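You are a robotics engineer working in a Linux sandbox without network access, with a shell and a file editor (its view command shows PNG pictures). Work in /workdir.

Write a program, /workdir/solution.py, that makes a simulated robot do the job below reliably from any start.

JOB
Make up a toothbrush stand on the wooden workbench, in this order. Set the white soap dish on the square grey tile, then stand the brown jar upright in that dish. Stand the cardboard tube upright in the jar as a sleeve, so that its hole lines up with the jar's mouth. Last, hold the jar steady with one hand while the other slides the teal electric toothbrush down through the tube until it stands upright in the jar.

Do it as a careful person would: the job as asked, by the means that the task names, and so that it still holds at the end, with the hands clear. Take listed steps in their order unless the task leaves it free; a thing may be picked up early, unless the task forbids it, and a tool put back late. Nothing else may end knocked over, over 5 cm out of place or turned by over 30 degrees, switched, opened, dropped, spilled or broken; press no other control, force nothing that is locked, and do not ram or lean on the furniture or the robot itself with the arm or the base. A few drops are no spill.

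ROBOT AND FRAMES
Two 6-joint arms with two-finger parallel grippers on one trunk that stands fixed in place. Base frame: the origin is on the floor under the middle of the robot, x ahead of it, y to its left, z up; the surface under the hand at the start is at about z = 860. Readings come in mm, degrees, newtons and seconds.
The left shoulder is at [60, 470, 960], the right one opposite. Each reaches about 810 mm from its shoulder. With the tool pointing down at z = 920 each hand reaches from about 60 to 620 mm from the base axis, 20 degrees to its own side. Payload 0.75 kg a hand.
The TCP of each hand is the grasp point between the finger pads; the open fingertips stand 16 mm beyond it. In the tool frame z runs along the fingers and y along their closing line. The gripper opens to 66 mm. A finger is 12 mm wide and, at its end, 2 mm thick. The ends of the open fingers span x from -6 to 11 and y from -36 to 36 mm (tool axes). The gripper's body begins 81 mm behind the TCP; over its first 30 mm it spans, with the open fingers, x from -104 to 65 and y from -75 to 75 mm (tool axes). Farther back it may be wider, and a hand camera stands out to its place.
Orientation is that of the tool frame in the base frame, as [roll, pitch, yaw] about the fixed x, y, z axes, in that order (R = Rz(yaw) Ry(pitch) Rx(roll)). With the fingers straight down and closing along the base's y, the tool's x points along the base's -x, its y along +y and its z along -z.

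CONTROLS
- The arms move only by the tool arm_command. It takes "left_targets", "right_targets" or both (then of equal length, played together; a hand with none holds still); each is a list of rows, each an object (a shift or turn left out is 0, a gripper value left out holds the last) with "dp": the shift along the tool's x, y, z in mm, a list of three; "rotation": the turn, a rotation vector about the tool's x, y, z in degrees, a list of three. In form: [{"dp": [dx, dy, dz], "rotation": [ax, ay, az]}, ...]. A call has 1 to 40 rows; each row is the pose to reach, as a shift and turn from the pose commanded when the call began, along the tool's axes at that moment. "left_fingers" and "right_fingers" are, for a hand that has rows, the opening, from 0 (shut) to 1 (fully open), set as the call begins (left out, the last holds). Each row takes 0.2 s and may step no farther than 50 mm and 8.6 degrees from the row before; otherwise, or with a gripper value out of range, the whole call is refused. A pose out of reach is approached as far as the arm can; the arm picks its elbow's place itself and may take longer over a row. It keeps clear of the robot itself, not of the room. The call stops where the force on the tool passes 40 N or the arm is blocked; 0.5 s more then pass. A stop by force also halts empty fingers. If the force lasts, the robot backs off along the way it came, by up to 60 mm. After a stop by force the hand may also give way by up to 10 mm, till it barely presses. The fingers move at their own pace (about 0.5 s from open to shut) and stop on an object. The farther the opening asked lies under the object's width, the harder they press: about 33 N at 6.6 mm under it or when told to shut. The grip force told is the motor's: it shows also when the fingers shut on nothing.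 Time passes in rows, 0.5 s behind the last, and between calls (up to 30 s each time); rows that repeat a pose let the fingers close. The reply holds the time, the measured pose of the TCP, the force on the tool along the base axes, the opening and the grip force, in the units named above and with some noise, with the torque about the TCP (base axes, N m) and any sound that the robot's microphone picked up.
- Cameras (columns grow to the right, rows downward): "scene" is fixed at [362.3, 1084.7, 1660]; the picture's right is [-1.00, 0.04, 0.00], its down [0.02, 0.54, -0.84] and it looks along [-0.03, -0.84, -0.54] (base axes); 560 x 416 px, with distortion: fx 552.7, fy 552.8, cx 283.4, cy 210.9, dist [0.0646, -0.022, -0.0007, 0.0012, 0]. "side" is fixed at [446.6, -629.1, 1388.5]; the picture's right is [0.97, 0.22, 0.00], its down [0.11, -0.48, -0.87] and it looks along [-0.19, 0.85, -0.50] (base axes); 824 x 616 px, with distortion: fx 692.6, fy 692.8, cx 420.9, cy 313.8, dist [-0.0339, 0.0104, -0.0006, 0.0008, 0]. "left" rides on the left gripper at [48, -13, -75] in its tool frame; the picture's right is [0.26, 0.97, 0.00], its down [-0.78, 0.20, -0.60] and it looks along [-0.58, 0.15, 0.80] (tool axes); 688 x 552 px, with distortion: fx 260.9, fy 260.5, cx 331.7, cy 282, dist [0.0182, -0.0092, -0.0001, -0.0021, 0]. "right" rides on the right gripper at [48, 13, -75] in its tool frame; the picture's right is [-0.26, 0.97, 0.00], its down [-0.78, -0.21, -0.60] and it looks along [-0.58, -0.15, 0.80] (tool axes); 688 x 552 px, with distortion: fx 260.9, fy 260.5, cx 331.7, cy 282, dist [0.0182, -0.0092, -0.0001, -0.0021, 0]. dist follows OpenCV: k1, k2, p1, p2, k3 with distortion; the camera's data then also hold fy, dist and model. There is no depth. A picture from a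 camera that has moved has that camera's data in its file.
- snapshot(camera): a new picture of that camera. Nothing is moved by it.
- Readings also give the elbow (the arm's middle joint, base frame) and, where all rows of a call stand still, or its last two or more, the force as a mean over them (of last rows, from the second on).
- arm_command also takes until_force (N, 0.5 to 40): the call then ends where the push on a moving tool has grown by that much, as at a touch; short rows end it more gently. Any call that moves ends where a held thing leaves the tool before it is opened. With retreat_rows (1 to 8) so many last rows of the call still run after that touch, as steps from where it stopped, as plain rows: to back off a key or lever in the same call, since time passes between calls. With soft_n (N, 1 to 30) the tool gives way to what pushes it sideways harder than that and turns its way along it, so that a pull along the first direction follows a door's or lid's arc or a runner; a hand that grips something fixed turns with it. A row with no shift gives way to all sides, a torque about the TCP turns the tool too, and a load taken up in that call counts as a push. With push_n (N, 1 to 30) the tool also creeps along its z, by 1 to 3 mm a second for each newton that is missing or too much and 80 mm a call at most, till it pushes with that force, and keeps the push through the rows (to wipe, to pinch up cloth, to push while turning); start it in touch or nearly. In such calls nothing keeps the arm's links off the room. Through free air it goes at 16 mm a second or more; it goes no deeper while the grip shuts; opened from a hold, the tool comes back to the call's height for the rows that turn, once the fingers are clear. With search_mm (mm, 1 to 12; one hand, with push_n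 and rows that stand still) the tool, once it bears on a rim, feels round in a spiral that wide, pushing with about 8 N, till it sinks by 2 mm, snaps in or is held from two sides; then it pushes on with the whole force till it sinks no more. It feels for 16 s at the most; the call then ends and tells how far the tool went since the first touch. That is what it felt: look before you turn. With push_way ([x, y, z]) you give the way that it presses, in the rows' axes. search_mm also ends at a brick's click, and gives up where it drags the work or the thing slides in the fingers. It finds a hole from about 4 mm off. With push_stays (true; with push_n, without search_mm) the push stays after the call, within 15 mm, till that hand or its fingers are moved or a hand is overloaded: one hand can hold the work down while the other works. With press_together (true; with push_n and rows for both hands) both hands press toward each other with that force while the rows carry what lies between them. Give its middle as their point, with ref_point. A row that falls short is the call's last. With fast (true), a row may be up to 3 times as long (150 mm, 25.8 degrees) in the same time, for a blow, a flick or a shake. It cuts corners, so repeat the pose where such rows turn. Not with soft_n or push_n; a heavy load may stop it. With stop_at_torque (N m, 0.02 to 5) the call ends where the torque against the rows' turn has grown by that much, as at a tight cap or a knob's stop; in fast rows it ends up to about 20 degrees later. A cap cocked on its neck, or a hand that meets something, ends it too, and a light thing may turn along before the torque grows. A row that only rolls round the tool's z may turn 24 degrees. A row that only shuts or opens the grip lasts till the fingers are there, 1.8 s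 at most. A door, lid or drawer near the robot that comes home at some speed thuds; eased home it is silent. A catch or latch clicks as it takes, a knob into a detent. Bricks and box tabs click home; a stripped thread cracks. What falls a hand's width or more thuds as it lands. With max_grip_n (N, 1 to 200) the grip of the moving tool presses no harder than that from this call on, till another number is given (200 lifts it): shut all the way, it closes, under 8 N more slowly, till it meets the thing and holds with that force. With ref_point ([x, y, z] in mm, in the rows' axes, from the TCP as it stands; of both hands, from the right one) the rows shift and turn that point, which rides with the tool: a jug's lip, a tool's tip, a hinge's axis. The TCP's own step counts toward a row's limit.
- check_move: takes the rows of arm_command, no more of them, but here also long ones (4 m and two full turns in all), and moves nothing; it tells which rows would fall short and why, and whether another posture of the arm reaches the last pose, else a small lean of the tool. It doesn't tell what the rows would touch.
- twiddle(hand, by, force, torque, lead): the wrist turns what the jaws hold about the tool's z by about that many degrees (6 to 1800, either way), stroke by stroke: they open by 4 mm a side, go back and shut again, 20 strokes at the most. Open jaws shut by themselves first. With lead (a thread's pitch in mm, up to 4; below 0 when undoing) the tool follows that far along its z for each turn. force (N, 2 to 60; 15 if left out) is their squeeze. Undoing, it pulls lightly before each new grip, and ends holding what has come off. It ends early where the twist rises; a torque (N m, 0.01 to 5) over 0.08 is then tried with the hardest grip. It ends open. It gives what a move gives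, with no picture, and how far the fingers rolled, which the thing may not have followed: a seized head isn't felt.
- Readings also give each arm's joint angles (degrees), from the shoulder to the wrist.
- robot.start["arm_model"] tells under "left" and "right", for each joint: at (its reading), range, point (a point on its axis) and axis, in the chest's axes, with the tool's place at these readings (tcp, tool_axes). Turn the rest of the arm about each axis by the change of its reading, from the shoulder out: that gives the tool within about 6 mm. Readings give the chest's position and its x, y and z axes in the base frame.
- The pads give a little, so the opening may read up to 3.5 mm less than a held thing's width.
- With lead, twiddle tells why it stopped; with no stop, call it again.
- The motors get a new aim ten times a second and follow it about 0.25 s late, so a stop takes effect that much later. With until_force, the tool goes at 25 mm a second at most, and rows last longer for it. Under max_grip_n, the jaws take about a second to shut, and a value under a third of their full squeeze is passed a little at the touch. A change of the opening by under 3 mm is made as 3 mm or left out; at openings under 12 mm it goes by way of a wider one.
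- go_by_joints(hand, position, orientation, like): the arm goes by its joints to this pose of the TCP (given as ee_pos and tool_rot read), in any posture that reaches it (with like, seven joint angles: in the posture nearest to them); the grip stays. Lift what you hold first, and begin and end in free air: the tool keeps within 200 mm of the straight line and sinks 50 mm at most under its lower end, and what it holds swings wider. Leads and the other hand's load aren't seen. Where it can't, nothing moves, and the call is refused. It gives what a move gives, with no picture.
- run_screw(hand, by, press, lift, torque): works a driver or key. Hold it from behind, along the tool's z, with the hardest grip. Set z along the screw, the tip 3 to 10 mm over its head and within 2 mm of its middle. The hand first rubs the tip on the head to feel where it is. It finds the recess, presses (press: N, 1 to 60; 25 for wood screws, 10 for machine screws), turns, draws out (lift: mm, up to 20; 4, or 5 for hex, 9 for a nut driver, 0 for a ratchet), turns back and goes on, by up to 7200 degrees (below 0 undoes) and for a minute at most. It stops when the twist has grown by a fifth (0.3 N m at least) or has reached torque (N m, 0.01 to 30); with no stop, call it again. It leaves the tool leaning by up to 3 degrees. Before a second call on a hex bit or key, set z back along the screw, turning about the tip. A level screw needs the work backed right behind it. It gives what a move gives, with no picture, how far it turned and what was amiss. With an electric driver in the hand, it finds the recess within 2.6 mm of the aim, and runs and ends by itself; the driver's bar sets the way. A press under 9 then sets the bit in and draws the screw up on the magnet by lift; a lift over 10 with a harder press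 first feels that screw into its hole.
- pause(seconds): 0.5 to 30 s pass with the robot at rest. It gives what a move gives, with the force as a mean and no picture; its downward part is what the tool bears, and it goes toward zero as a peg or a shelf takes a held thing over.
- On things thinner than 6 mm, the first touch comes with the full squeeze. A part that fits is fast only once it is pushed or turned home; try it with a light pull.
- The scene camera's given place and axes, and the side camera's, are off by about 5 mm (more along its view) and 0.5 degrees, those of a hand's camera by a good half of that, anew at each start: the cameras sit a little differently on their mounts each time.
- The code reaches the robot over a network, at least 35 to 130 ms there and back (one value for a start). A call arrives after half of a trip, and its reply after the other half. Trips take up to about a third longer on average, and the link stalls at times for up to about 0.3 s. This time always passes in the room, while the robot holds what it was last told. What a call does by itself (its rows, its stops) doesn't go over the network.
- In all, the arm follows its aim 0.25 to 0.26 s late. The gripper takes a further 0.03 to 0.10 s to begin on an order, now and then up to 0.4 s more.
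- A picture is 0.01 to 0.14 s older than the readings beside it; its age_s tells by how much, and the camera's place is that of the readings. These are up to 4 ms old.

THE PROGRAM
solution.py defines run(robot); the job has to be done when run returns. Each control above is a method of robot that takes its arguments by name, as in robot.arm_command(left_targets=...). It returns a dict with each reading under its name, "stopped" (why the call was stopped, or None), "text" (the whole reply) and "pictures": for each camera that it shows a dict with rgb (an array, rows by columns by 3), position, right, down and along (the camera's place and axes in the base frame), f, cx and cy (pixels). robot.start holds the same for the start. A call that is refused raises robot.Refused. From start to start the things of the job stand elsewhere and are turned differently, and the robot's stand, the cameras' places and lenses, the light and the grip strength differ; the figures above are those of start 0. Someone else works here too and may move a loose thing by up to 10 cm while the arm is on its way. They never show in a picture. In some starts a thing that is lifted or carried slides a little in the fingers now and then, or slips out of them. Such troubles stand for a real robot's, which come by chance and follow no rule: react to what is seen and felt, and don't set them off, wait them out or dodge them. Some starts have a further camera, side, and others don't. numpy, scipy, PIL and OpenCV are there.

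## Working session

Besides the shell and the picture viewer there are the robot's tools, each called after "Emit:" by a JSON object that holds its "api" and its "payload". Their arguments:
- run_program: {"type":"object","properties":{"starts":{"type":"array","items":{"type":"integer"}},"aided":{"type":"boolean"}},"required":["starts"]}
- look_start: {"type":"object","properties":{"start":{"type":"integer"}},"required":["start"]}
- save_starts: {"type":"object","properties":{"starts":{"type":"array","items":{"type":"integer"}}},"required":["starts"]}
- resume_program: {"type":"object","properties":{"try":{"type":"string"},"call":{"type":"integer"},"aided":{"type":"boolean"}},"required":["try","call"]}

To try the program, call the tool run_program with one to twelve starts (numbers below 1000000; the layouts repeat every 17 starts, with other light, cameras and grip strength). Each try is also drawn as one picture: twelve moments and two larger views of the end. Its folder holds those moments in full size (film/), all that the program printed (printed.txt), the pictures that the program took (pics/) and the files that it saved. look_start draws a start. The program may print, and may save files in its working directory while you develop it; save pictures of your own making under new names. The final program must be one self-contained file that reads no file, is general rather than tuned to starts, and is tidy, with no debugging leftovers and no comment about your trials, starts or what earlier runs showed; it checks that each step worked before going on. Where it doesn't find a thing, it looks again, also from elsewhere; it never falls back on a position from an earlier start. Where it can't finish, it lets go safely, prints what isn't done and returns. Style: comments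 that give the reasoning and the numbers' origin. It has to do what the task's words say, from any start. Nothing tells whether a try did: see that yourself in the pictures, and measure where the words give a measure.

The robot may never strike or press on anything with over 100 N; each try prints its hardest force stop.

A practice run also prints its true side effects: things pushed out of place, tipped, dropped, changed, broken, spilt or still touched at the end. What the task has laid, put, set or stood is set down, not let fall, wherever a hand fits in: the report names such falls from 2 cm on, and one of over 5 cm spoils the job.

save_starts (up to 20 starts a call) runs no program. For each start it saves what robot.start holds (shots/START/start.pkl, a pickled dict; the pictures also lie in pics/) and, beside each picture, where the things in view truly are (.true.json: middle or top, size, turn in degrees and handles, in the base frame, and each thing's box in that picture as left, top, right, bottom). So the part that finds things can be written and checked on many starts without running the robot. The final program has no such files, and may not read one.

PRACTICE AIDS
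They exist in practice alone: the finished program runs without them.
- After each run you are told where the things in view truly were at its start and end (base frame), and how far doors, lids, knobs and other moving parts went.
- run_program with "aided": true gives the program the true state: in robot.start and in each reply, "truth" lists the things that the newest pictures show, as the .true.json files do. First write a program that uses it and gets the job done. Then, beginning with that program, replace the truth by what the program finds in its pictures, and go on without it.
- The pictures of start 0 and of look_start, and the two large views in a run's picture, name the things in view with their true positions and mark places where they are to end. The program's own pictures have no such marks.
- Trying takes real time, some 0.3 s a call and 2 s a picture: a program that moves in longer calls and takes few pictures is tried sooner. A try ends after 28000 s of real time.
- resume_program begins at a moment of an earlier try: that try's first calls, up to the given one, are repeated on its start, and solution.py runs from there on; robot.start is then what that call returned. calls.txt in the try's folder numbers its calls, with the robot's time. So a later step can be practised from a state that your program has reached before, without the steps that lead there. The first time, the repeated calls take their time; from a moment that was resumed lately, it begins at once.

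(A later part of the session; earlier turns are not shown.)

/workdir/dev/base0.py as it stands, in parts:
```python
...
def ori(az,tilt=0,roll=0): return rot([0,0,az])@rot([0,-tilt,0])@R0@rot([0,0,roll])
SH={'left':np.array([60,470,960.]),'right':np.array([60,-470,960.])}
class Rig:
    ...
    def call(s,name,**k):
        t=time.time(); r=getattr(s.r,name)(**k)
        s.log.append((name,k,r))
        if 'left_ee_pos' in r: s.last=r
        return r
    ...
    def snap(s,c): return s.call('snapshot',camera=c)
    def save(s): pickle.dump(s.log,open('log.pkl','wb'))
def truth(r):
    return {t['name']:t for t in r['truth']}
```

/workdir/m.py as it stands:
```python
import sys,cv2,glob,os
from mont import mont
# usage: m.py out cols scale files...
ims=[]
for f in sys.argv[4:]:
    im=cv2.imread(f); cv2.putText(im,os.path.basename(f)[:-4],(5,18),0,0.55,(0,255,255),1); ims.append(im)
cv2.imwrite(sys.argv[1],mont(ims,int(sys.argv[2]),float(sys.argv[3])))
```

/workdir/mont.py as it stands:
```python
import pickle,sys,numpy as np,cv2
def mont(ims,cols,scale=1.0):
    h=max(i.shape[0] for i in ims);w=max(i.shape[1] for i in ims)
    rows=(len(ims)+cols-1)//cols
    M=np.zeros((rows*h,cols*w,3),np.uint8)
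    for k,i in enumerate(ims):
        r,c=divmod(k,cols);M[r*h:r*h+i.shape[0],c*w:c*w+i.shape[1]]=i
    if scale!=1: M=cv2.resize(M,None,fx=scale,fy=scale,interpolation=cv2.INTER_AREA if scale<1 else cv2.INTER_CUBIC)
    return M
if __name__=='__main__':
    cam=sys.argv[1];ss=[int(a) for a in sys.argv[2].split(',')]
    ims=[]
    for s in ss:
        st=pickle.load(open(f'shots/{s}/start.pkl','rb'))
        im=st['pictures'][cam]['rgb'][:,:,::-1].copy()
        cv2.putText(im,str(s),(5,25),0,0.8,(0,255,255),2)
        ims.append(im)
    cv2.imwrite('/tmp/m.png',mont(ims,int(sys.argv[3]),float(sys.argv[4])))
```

View /tmp/m1.png

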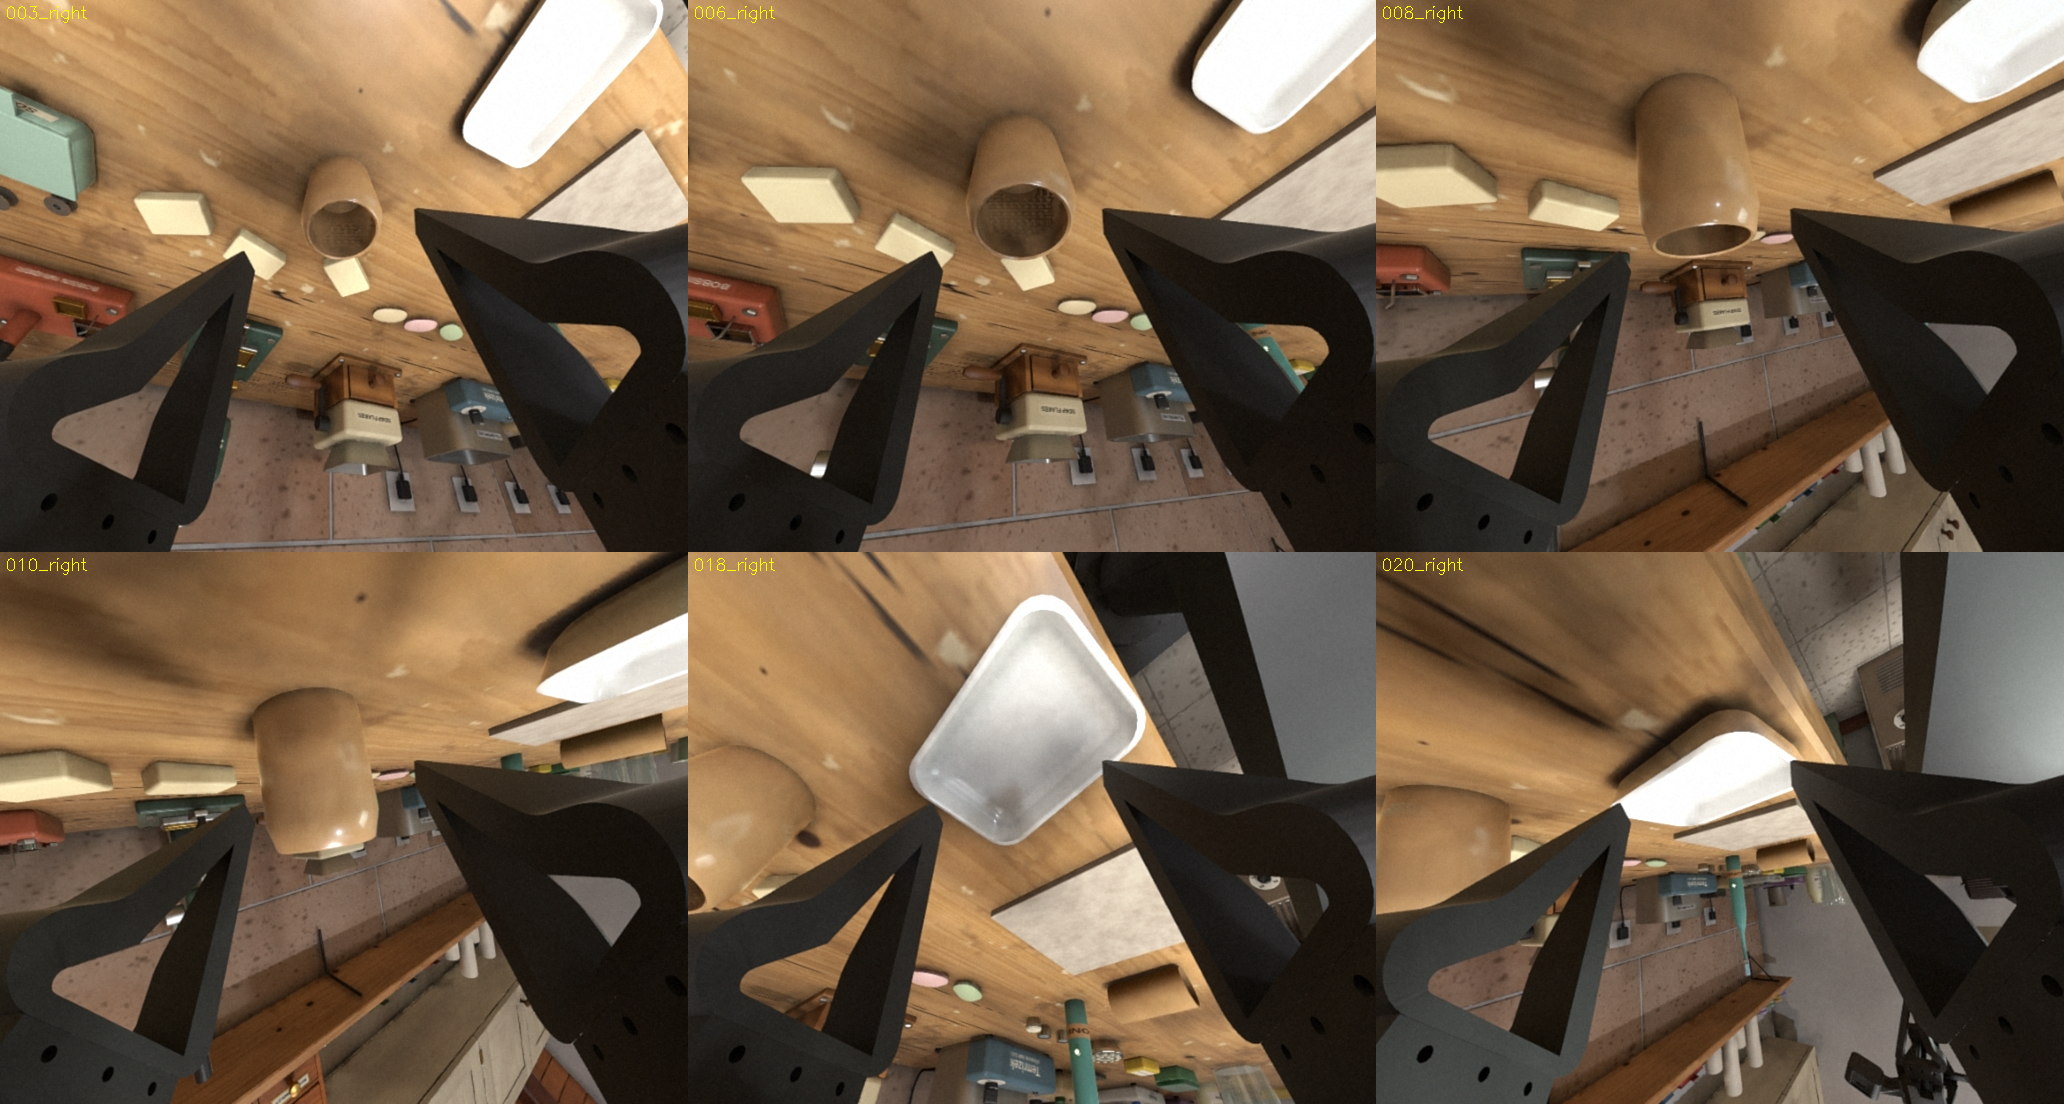

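View /tmp/m2.png

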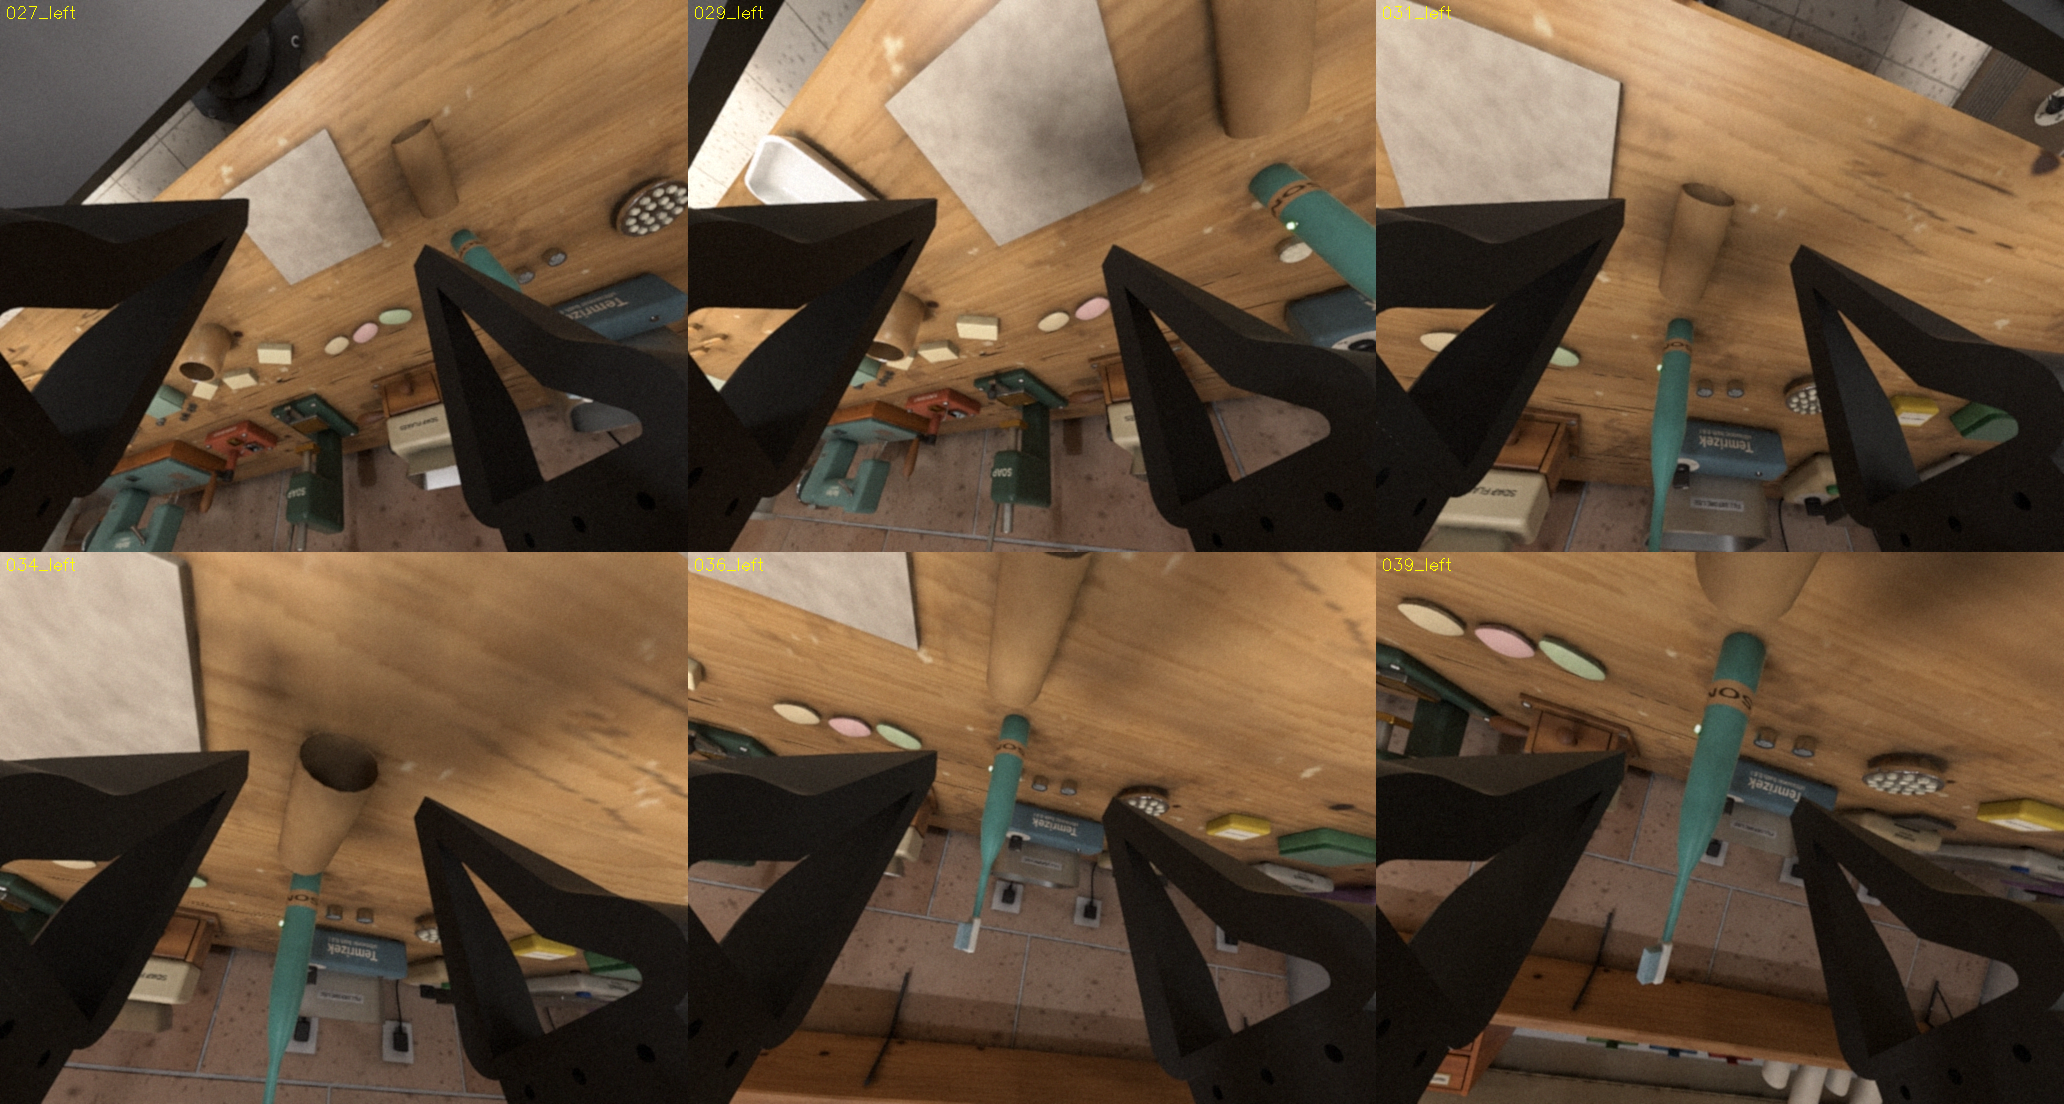

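```bash
cd /workdir; cat > util.py <<'E'
import numpy as np,cv2,pickle,json,glob
from scipy.spatial.transform import Rotation as Ro
from mont import mont
def rot(v): return Ro.from_rotvec(np.radians(v)).as_matrix()
def rv(R): return np.degrees(Ro.from_matrix(R).as_rotvec())
def camR(p):
    R=np.array([p['right'],p['down'],p['along']]).T
    u,_,v=np.linalg.svd(R); return u@v
def proj(p,X,R=None,t=None):
    R=camR(p) if R is None else R; t=np.array(p['position']) if t is None else t
    c=(np.asarray(X,float)-t)@R; z=np.maximum(c[...,2],1e-3); x=c[...,0]/z; y=c[...,1]/z
    k1,k2,p1,p2,k3=p['dist']; r2=np.minimum(x*x+y*y,4); k=1+k1*r2+k2*r2*r2
    return np.stack([p['f']*(x*k+2*p1*x*y+p2*(r2+2*x*x))+p['cx'],p['fy']*(y*k+p1*(r2+2*y*y)+2*p2*x*y)+p['cy']],-1)
def ring(c,r,ax=(0,0,1),n=48):
    ax=np.array(ax,float); u=np.cross(ax,[0.1,0.9,0.3]);u/=np.linalg.norm(u);v=np.cross(ax,u)
    a=np.linspace(0,2*np.pi,n)[:,None]; return np.array(c)+r*(np.cos(a)*u+np.sin(a)*v)
def rrect(c,yaw,a,b,r,z):
    P=[]
    for k,(sx,sy) in enumerate([(1,1),(-1,1),(-1,-1),(1,-1)]):
        for t in np.linspace(k*np.pi/2,(k+1)*np.pi/2,6): P.append([sx*(a-r)+r*np.cos(t),sy*(b-r)+r*np.sin(t),0])
    P=np.array(P+P[:1]); P=np.vstack([np.linspace(P[i],P[i+1],5) for i in range(len(P)-1)])
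    return P@rot([0,0,yaw]).T+[c[0],c[1],z]
def curves(T):
    C=[]
    t=T['spare floor tile']; C.append(rrect(t['centre'],t['yaw'],74,74,0,868))
    t=T['soap dish']; C.append(rrect(t['centre'],t['yaw'],55,39,14,882))
    c=T['refill jar']['centre']; C+= [ring([c[0],c[1],935],27),ring([c[0],c[1],860],28),ring([c[0],c[1],900],31)]
    c=np.array(T['cardboard roll core']['centre']); C+=[ring(c+[45,0,0],20.5,(1,0,0)),ring(c-[45,0,0],20.5,(1,0,0))]
    c=T['electric toothbrush']['centre']; C+=[ring([c[0],c[1],860],14),np.linspace([c[0],c[1],860],[c[0],c[1],1082],10)]
    return C
def draw(p,C,R=None,t=None,im=None,col=(0,255,0),s=1):
    if im is None:
        im=p['rgb'][:,:,::-1].copy()
        if s!=1: im=cv2.resize(im,None,fx=s,fy=s,interpolation=cv2.INTER_CUBIC)
    for c in C:
        uv=(proj(p,c,R,t)+.5)*s-.5
        if np.abs(uv).max()<5000*s: cv2.polylines(im,[np.int32(uv*16)],False,col,1,cv2.LINE_AA,4)
    return im
def loadlog(d):
    L=pickle.load(open(d+'/log.pkl','rb')); out=[]; last=None
    for i,(n,k,r) in enumerate(L):
        if 'left_ee_pos' in r: last=r
        for c,p in r.get('pictures',{}).items(): out.append(dict(i=i,cam=c,p=p,read=last,truth=r.get('truth')))
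    return L,out
def shot(s):
    st=pickle.load(open(f'shots/{s}/start.pkl','rb')); T={}
    for f in glob.glob(f'shots/{s}/pics/*.true.json'):
        for t in json.load(open(f))['things']: T[t['name']]=t
    return st,T
E
cat > t1.py <<'E'
from util import *
L,V=loadlog('runs/002_start4'); T={t['name']:t for t in L[0][2]['truth']}
C=curves(T)
ims=[draw(v['p'],C) for v in V if v['cam'] in('left','right')]
cv2.imwrite('/tmp/m1.png',mont([ims[k] for k in (0,1,2,4,7,10,11,13,15)],3,0.85))
E
python3 t1.py
```

```text
(no output)
```

View /tmp/m1.png

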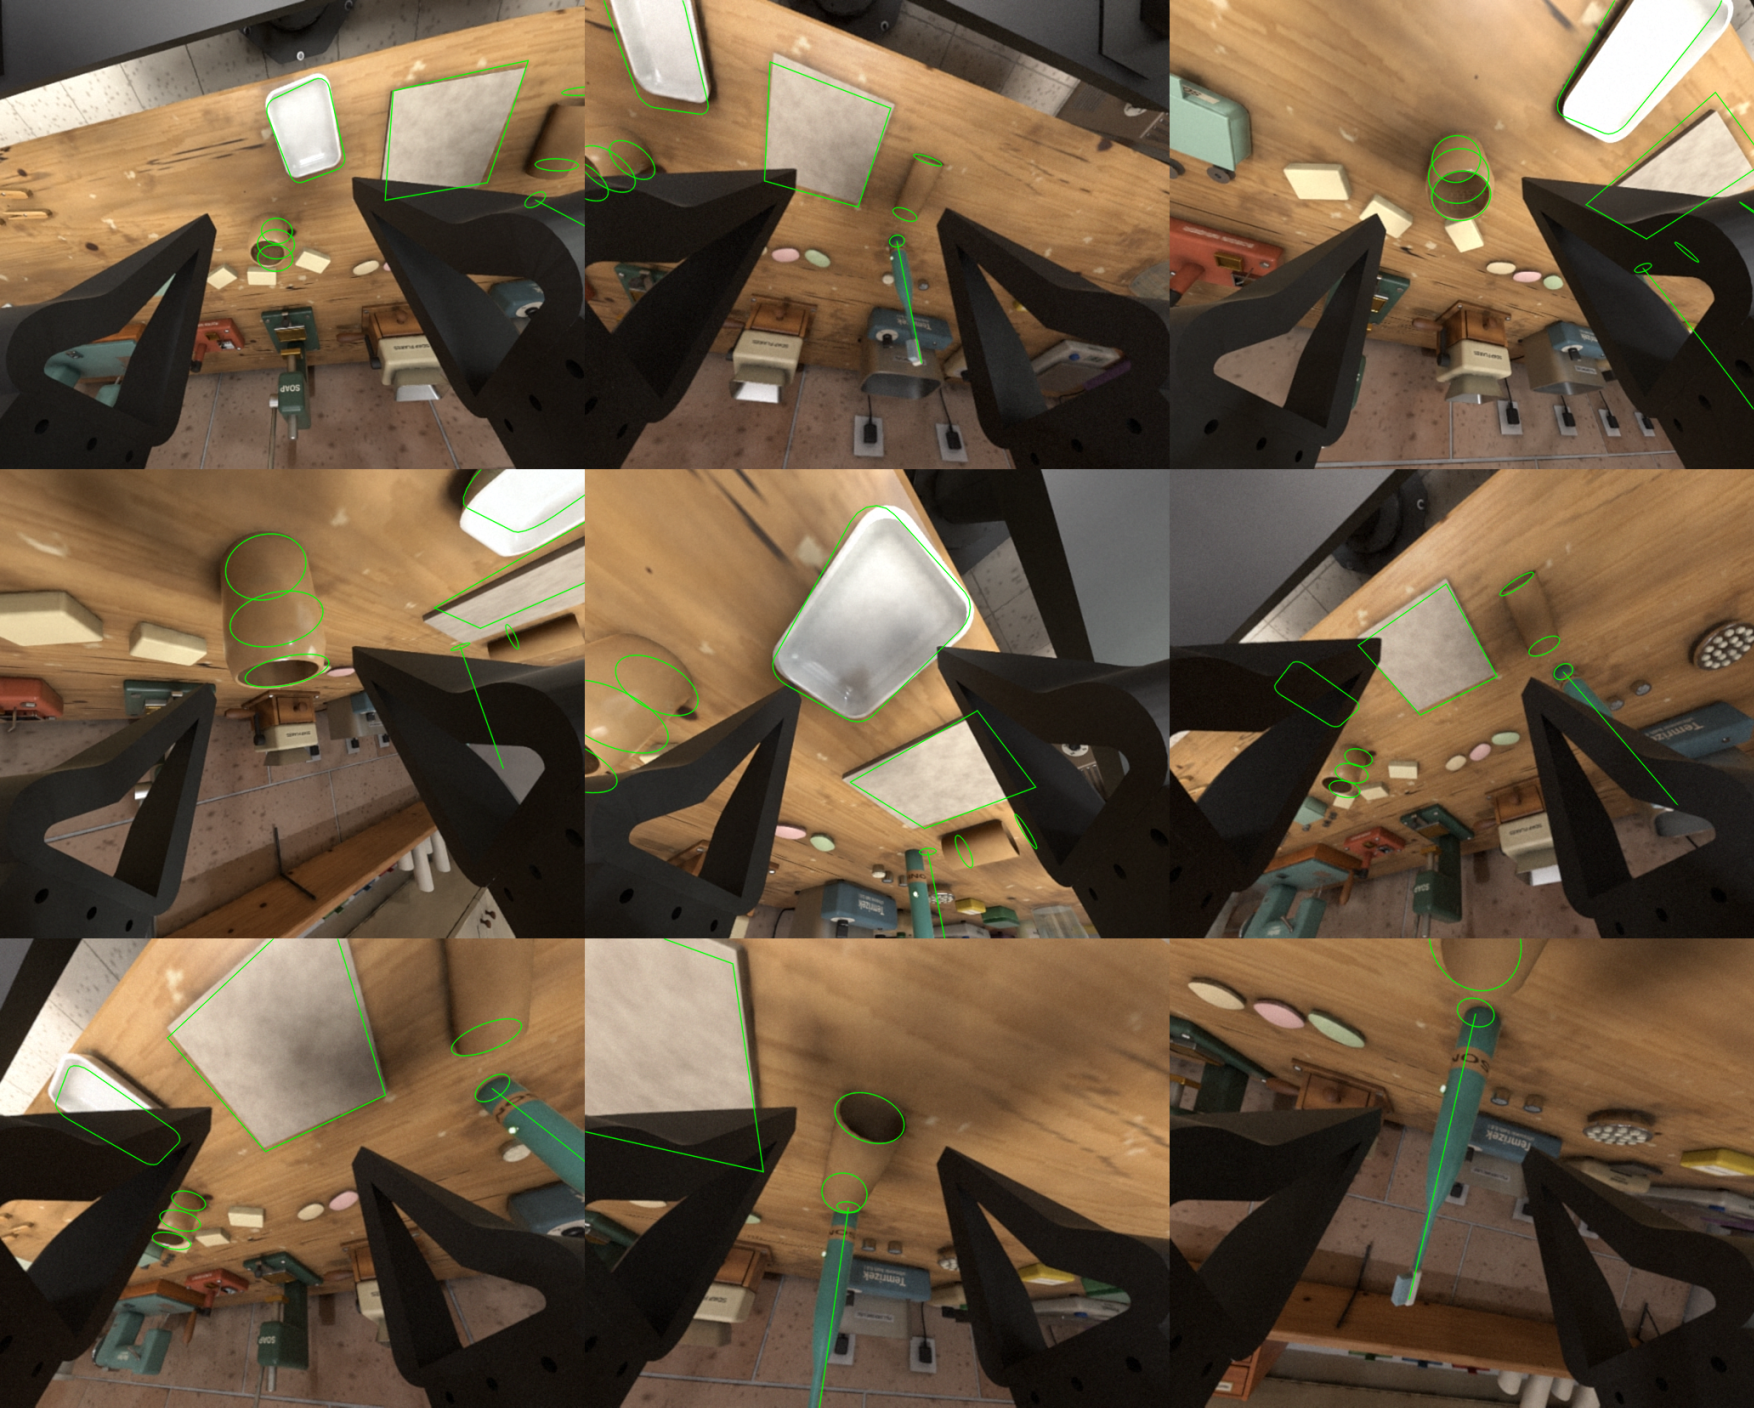

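```bash
cd /workdir; cat > t2.py <<'E'
from util import *
def crop(p,c,half,size=420):
    uv=proj(p,c); d=np.linalg.norm(np.array(c)-p['position']); h=half*p['f']/d
    M=np.array([[size/2/h,0,size/2-uv[0]*size/2/h],[0,size/2/h,size/2-uv[1]*size/2/h]])
    return cv2.warpAffine(p['rgb'][:,:,::-1].copy(),M,(size,size),flags=cv2.INTER_CUBIC)
ims=[]
for s,c in [(11,'side'),(8,'side'),(5,'side'),(3,'scene')]:
    st,T=shot(s); p=st['pictures'][c]
    ims+=[crop(p,T['refill jar']['centre'],60),crop(p,T['soap dish']['centre'],70),crop(p,T['cardboard roll core']['centre'],60),crop(p,T['electric toothbrush']['centre'],125)]
cv2.imwrite('/tmp/m1.png',mont(ims,4,0.9))
E
python3 t2.py; P=runs/002_start4/pics; python3 m.py /tmp/m2.png 2 1 $P/011_side.png $P/021_side.png $P/037_side.png $P/040_side.png
```

```text
(no output)
```

View /tmp/m1.png

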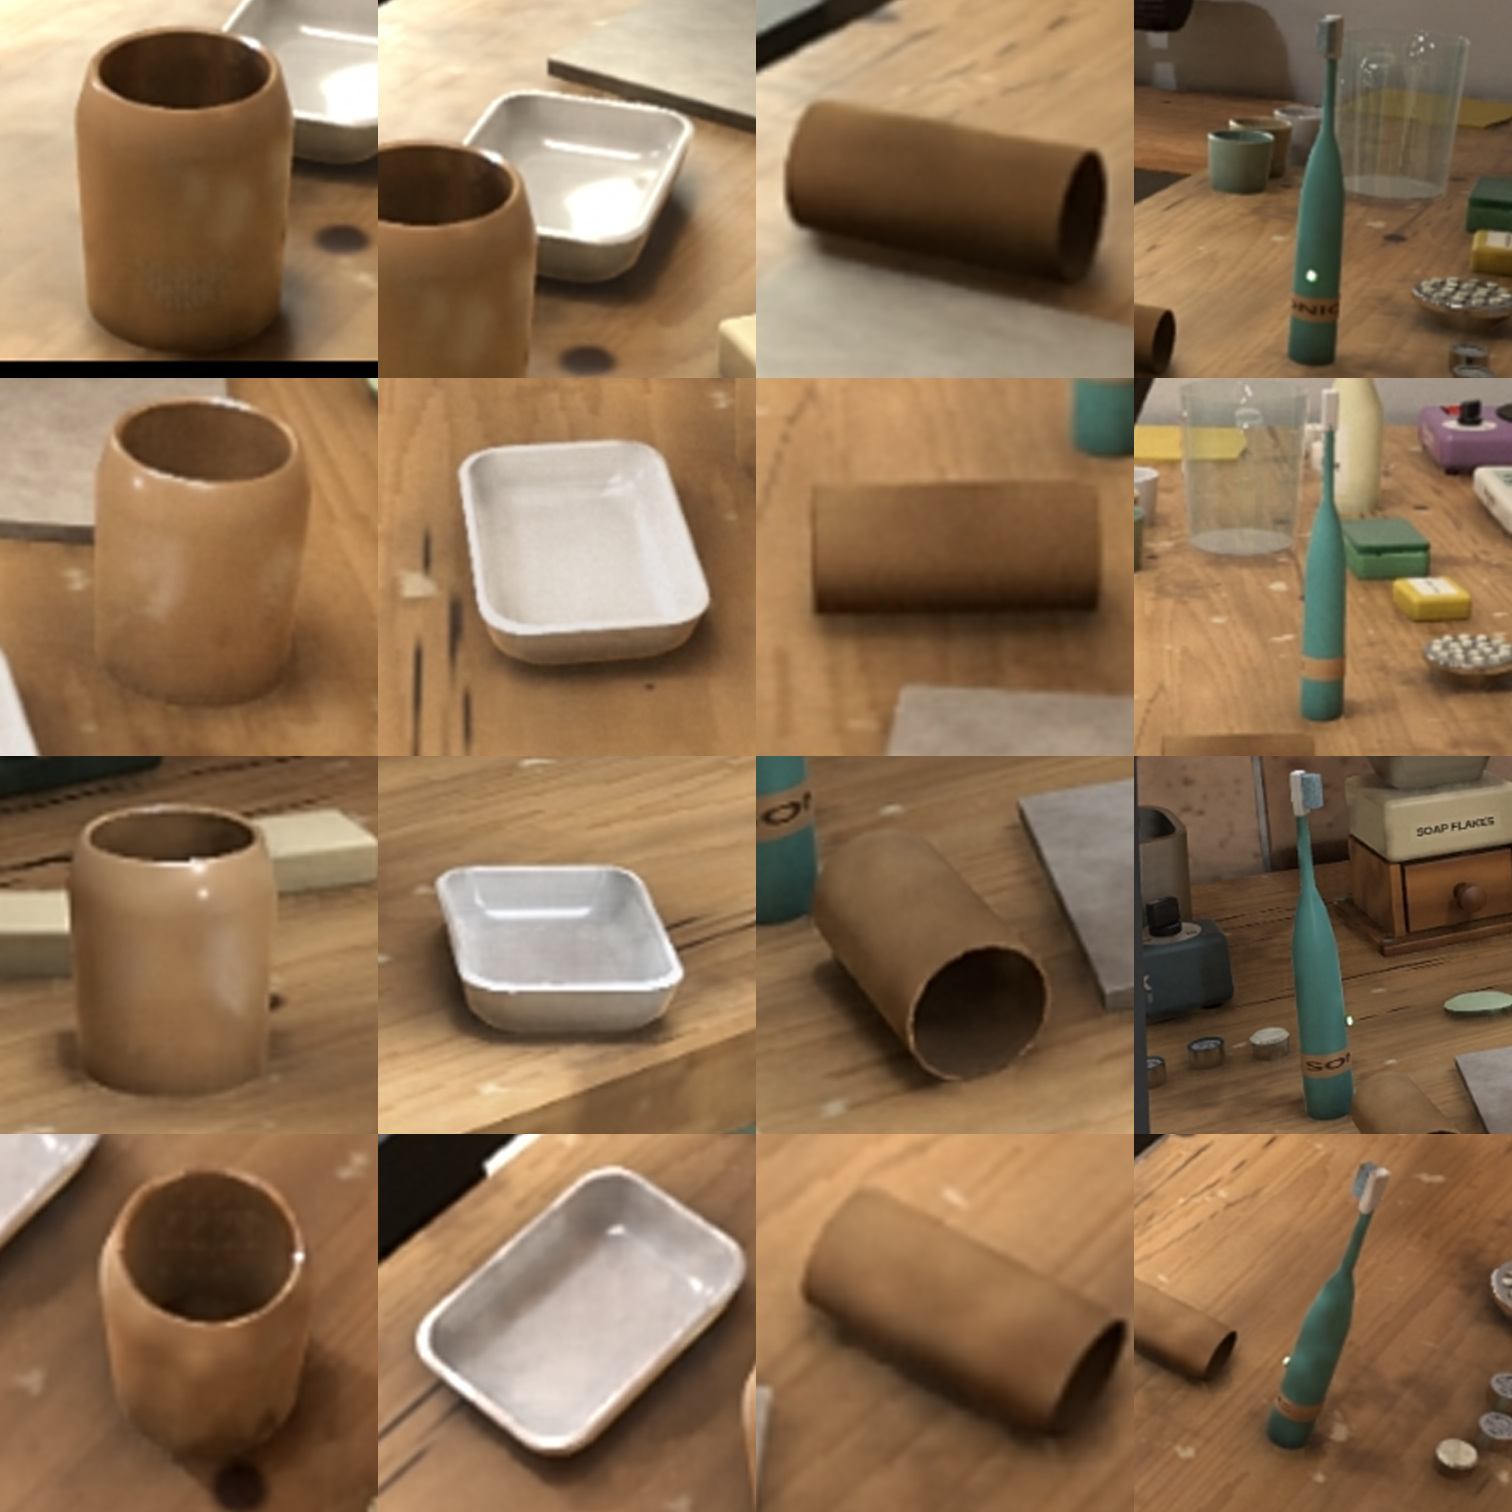

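View /tmp/m2.png

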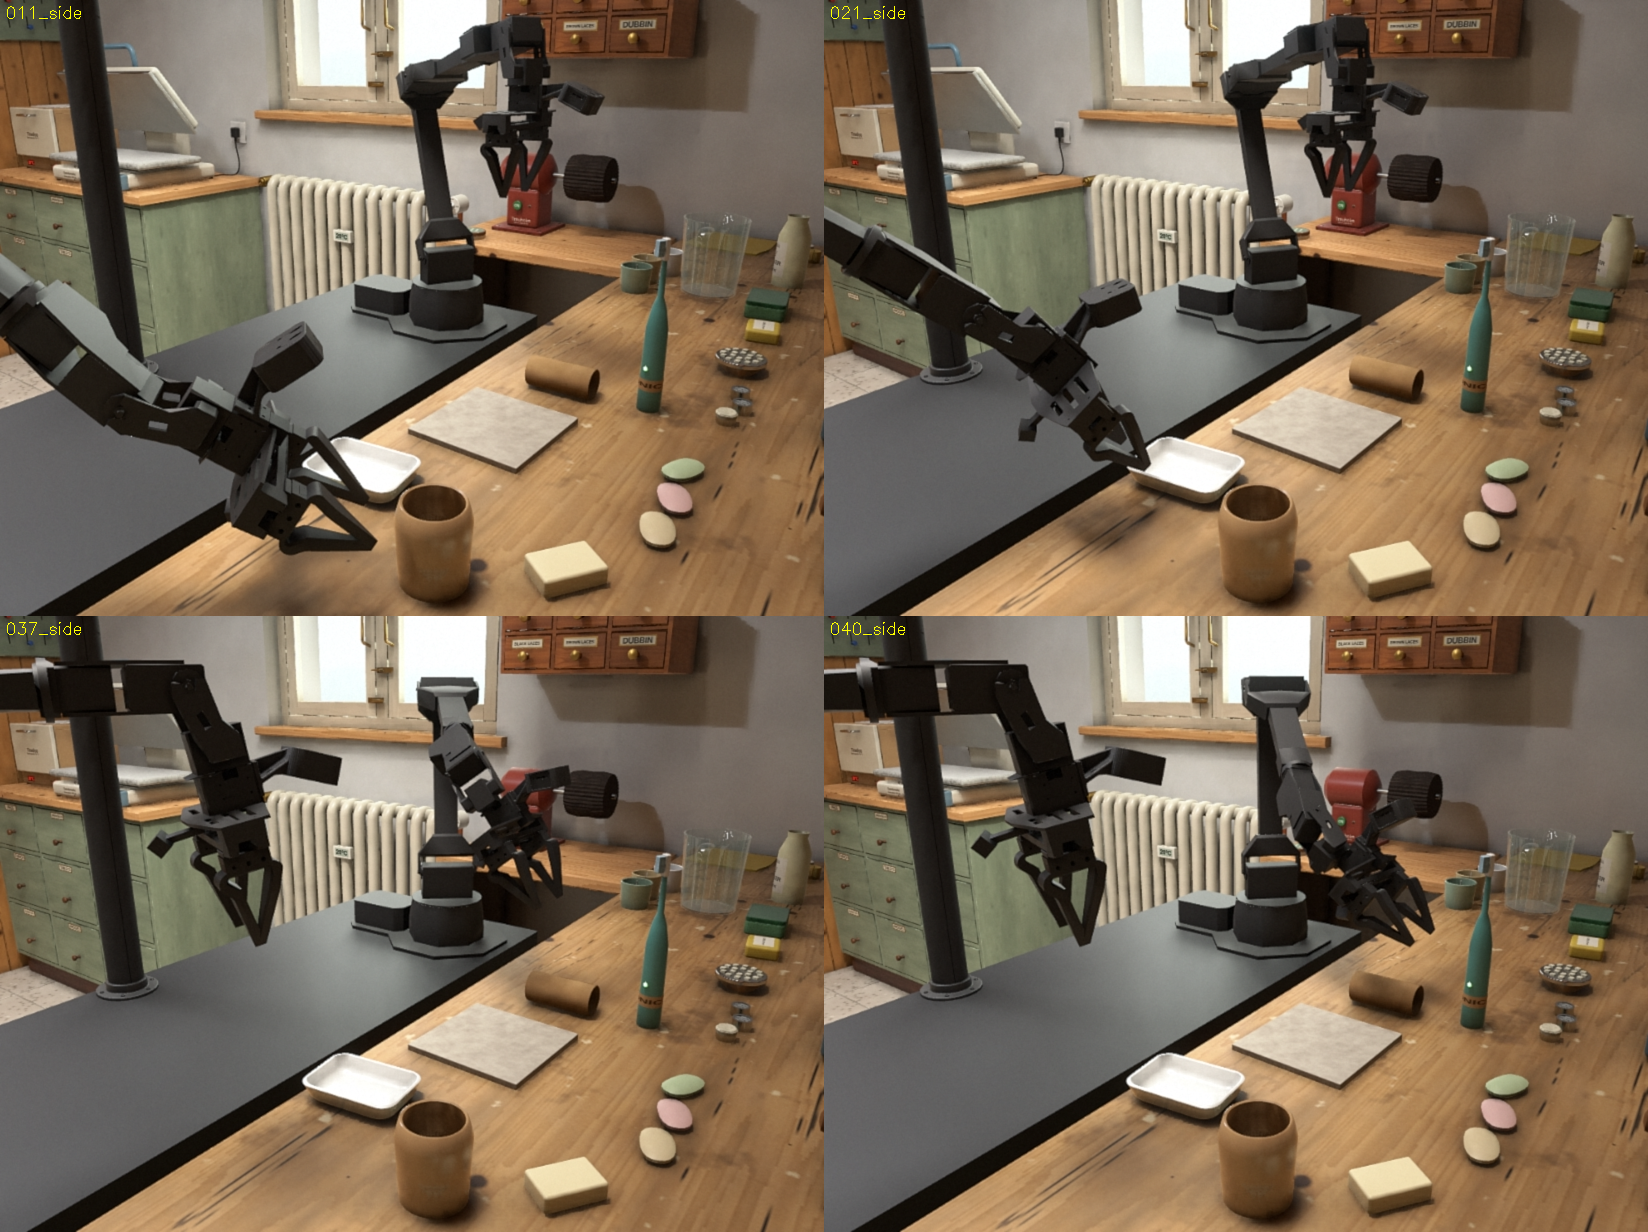

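```bash
cd /workdir; cat > kin.py <<'E'
from util import *
J=[0,1,3,4,5,6]
class Chain:
    def __init__(s,start,h):
        m=start['arm_model'][h]; c=np.array([0,0,960.])
        s.q0=np.array(m['at'])[J]; s.pt=np.array(m['point'])[J]+c; a=np.array(m['axis'])[J]; s.ax=a/np.linalg.norm(a,axis=1)[:,None]
        s.p=np.array(m['tcp'])+c; R=np.array(m['tool_axes']).T; u,_,v=np.linalg.svd(R); s.R=u@v
    def fk(s,q,jac=False):
        R=np.eye(3); t=np.zeros(3); A=[];P=[]
        for k in range(6):
            A.append(R@s.ax[k]); P.append(R@s.pt[k]+t)
            Rk=rot(s.ax[k]*(q[k]-s.q0[k])); t=t+R@(s.pt[k]-Rk@s.pt[k]); R=R@Rk
        p=R@s.p+t
        if not jac: return p,R@s.R
        A=np.array(A);P=np.array(P)
        return p,R@s.R,np.vstack([np.cross(A,p-P).T*np.pi/180,A.T]),A,P
    def ik(s,p,R,q):
        q=np.array(q,float); W=np.array([1,1,1,3,3,3.])
        for i in range(60):
            pp,RR,Jm,_,_=s.fk(q,1); e=np.r_[p-pp,rv(R@RR.T)]*W; Jm=Jm*W[:,None]
            d=np.linalg.solve(Jm.T@Jm+1e-3*np.eye(6),Jm.T@e); q+=d/max(1,np.abs(d).max()/10)
            if np.abs(d).max()<1e-4:break
        return q
def pose(r,h): return np.array(r[h+'_ee_pos']),Ro.from_euler('xyz',r[h+'_tool_rot'],degrees=True).as_matrix()
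E
cat > t3.py <<'E'
from kin import *
np.set_printoptions(suppress=True,precision=2,linewidth=200)
L,V=loadlog('runs/002_start4'); st=L[0][2]
ch={h:Chain(st,h) for h in('left','right')}; cmd={h:pose(st,h) for h in ch}; pq={h:ch[h].q0 for h in ch}
for n,k,r in L:
    if n!='arm_command': continue
    h='left' if 'left_targets' in k else 'right'; row=k[h+'_targets'][-1]
    p,R=cmd[h]; cmd[h]=(p+R@row['dp'],R@rot(row['rotation']))
    q=np.array(r[h+'_joint angles'])[J]; pp,RR=ch[h].fk(q); pm,Rm=pose(r,h)
    qc=ch[h].ik(*cmd[h],q); qm=ch[h].ik(pm,Rm,q)
    print(h[0],'fkerr',(pp-pm).round(1),'dq',(qm-pq[h]).round(0),'lag',qc-qm); pq[h]=qm
E
python3 t3.py
```

```text
l fkerr [-0.  -0.1 -0.1] dq [-18. -31.  33.   0.  -3. -18.] lag [ 0.06 -0.7   0.35 -0.14  0.32 -0.07]
r fkerr [-0.1  0.1  0.2] dq [-20. -10.  31.   0. -31. -60.] lag [ 0.02 -1.15  0.3  -0.27 -0.25 -0.16]
r fkerr [ 0.1  0.1 -0.5] dq [ -0.   2.   7.   0. -16.  -0.] lag [ 0.15  0.8   0.15 -0.56 -0.24  0.26]
r fkerr [ 0.1 -0.1 -0.2] dq [ -0. -13.  34.   2. -49.  -2.] lag [ 0.23 -0.68  0.23 -2.15 -0.46  1.94]
r fkerr [-0.   0.1  0.3] dq [  0.   3.  13.  -4. -28.   4.] lag [-0.08  0.76  0.42  1.42 -0.47 -1.78]
r fkerr [ 0.1  0.4 -0.1] dq [ -0.  -4. -26.   2.  57.  -2.] lag [ 0.17  0.2  -0.82 -0.46  0.22  0.19]
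r fkerr [-0.2  0.1 -0.3] dq [ 20.  23. -36.  -0.  43.   0.] lag [ 0.12  0.86 -0.83 -0.1   0.46 -0.28]
r fkerr [-0.2 -0.5  0.1] dq [  0.   4.   6.  -0. -11.   0.] lag [-0.01  0.73  0.27 -0.1  -0.   -0.29]
r fkerr [ 0.1 -0.1  0.2] dq [  0. -26.  52.  -1. -64.   1.] lag [-0.23 -0.73  0.26  1.06 -0.34 -1.06]
r fkerr [-0.2  0.4 -0. ] dq [ -0.  -4. -36.   1.  69.  -1.] lag [-0.16  1.05 -1.    0.11  0.45 -0.08]
l fkerr [ 0.1  0.1 -0. ] dq [ 16.  24. -20.  -0.  -4. -33.] lag [ 0.04  0.85 -0.74 -0.1   0.09 -0.22]
l fkerr [-0.2  0.1 -0.1] dq [  1.   8.   6.   0. -24.   1.] lag [ 0.19  0.64  0.64 -0.17 -0.69  0.38]
l fkerr [0.1 0.2 0.2] dq [-11. -12.  19.   0.   4.  38.] lag [-0.12 -1.12  0.41 -0.21  0.12  0.52]
l fkerr [ 0.2 -0.3  0.4] dq [  9.  -4.  20. -19. -29.  21.] lag [ 0.13 -0.96  0.51 -0.35 -0.14  0.15]
l fkerr [-0.3 -0.4 -0.4] dq [  4. -11.  -0. -20.   4.  12.] lag [-0.11 -0.95 -0.38 -0.27 -0.18 -0.11]
l fkerr [ 0.  -0.5  0.3] dq [ -6.  11.   6. -39. -16.  36.] lag [-0.27  0.74  0.52 -0.72 -0.14  0.25]
```

```bash
cd /workdir; cat >> dev/base0.py <<'E'
J=[0,1,3,4,5,6]
class Chain:
    def __init__(s,start,h):
        m=start['arm_model'][h]; c=np.array([0,0,960.])
        s.q0=np.array(m['at'])[J]; s.pt=np.array(m['point'])[J]+c; a=np.array(m['axis'])[J]; s.ax=a/np.linalg.norm(a,axis=1)[:,None]
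        s.p=np.array(m['tcp'])+c; R=np.array(m['tool_axes']).T; u,_,v=np.linalg.svd(R); s.R=u@v
        s.lim=np.array(m['range'])[J]
    def fk(s,q,jac=False):
        R=np.eye(3); t=np.zeros(3); A=[];P=[]
        for k in range(6):
            A.append(R@s.ax[k]); P.append(R@s.pt[k]+t)
            Rk=rot(s.ax[k]*(q[k]-s.q0[k])); t=t+R@(s.pt[k]-Rk@s.pt[k]); R=R@Rk
        p=R@s.p+t
        if not jac: return p,R@s.R
        A=np.array(A);P=np.array(P)
        return p,R@s.R,np.vstack([np.cross(A,p-P).T*np.pi/180,A.T]),A,P
    def ik(s,p,R,q):
        q=np.array(q,float); W=np.array([1,1,1,3,3,3.])
        for i in range(80):
            pp,RR,Jm,_,_=s.fk(q,1); e=np.r_[p-pp,rv(R@RR.T)]*W; Jm=Jm*W[:,None]
            d=np.linalg.solve(Jm.T@Jm+1e-3*np.eye(6),Jm.T@e); q+=d/max(1,np.abs(d).max()/10)
            if np.abs(d).max()<1e-3:break
        return q if np.abs(e).max()<0.5 else None
def goq(g,ch,h,q1,hold=1,**k):
    q0=g.q[h]; p0,Rc=g.cmd[h]
    for n in range(1,39):
        P=[ch.fk(q0+(q1-q0)*i/n) for i in range(n+1)]; P[0]=(p0,Rc)
        if all(np.linalg.norm(a[0]-b[0])<40 and np.linalg.norm(rv(a[1].T@b[1]))<8.2 for a,b in zip(P,P[1:])) and np.abs(q1-q0).max()/n<12: break
    rows=[{'dp':(Rc.T@(p-p0)).tolist(),'rotation':rv(Rc.T@R).tolist()} for p,R in P[1:]]
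    r=g.call('arm_command',**{h+'_targets':rows+[rows[-1]]*hold},**k)
    g.cmd[h]=P[-1]; g.q[h]=q1
    print(h,n,q1.round(0),'lag',(q1-np.array(r[h+'_joint angles'])[J]).round(2),r['stopped'])
    return r
E
cat dev/base0.py > solution.py; cat >> solution.py <<'E'
def run(robot):
    g=Rig(robot); np.set_printoptions(suppress=True,linewidth=200)
    try:
        T=truth(robot.start); rng=np.random.default_rng(int(robot.start['left_ee_pos'][1]*10))
        tile=np.array(T['spare floor tile']['centre']); tb=np.array(T['electric toothbrush']['centre'])
        ch={h:Chain(robot.start,h) for h in SH}; g.q={h:ch[h].q0.copy() for h in SH}
        park={'left':np.array([10,-35,110,0,100,10.]),'right':np.array([10,-35,110,0,100,10.])}
        for h in SH: goq(g,ch[h],h,park[h])
        for c in robot.start['pictures']: g.snap(c)
        def safe(c,q):
            p,R,_,A,P=c.fk(q,1)
            pts=np.array([[x,y,z] for x in(-104,0,65) for y in(-75,0,75) for z in(-81,-150)]+[[0,36,16],[0,-36,16],[0,0,-200],[0,0,0],[0,50,-40],[0,-50,-40]])@R.T+p
            pts=np.vstack([pts,np.linspace(P[2],P[4],8)-[0,0,30]])
            return pts[:,2].min()>965 and not((np.linalg.norm(pts[:,:2]-tb[:2],axis=1)<90)&(pts[:,2]<1125)).any() and pts[:,0].max()<560
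        for h in('right','left'):
            c=ch[h]; n=0
            for it in range(3000):
                tgt=np.r_[tile[:2]+rng.uniform(-60,60,2)+([0,-110] if h=='right' else [0,0]),865]
                d=tgt-SH[h]; az=np.degrees(np.arctan2(d[1],d[0]))+rng.uniform(-50,50)
                roll=rng.choice([0,0,180,90,-90])+rng.uniform(-15,15); tilt=rng.uniform(-10,35) if abs(roll)<30 else rng.uniform(0,70)
                R=ori(az,tilt,roll); v=R@[-0.5,0,0.86]+rng.normal(0,.15,3); v/=np.linalg.norm(v); p=tgt-v*rng.uniform(130,300)
                q=c.ik(p,R,g.q[h])
                if q is None or (q<c.lim[:,0]+8).any() or (q>c.lim[:,1]-8).any() or q[2]<18 or q[4]<15 or abs(q[3])>100: continue
                if np.abs(q-g.q[h]).max()>200: continue
                if not all(safe(c,g.q[h]+(q-g.q[h])*t) for t in np.linspace(0,1,15)): continue
                goq(g,c,h,q); g.snap(h); n+=1
                if n in(1,):
                    for w in(0.66,0.33,0.0,1.0):
                        g.call('arm_command',**{h+'_targets':[{}]*4,h+'_fingers':w}); g.snap(h)
                if n>=16 and all(safe(c,q+(park[h]-q)*t) for t in np.linspace(0,1,15)): break
            goq(g,c,h,park[h])
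    finally: g.save()
E
```

```text
(no output)
```

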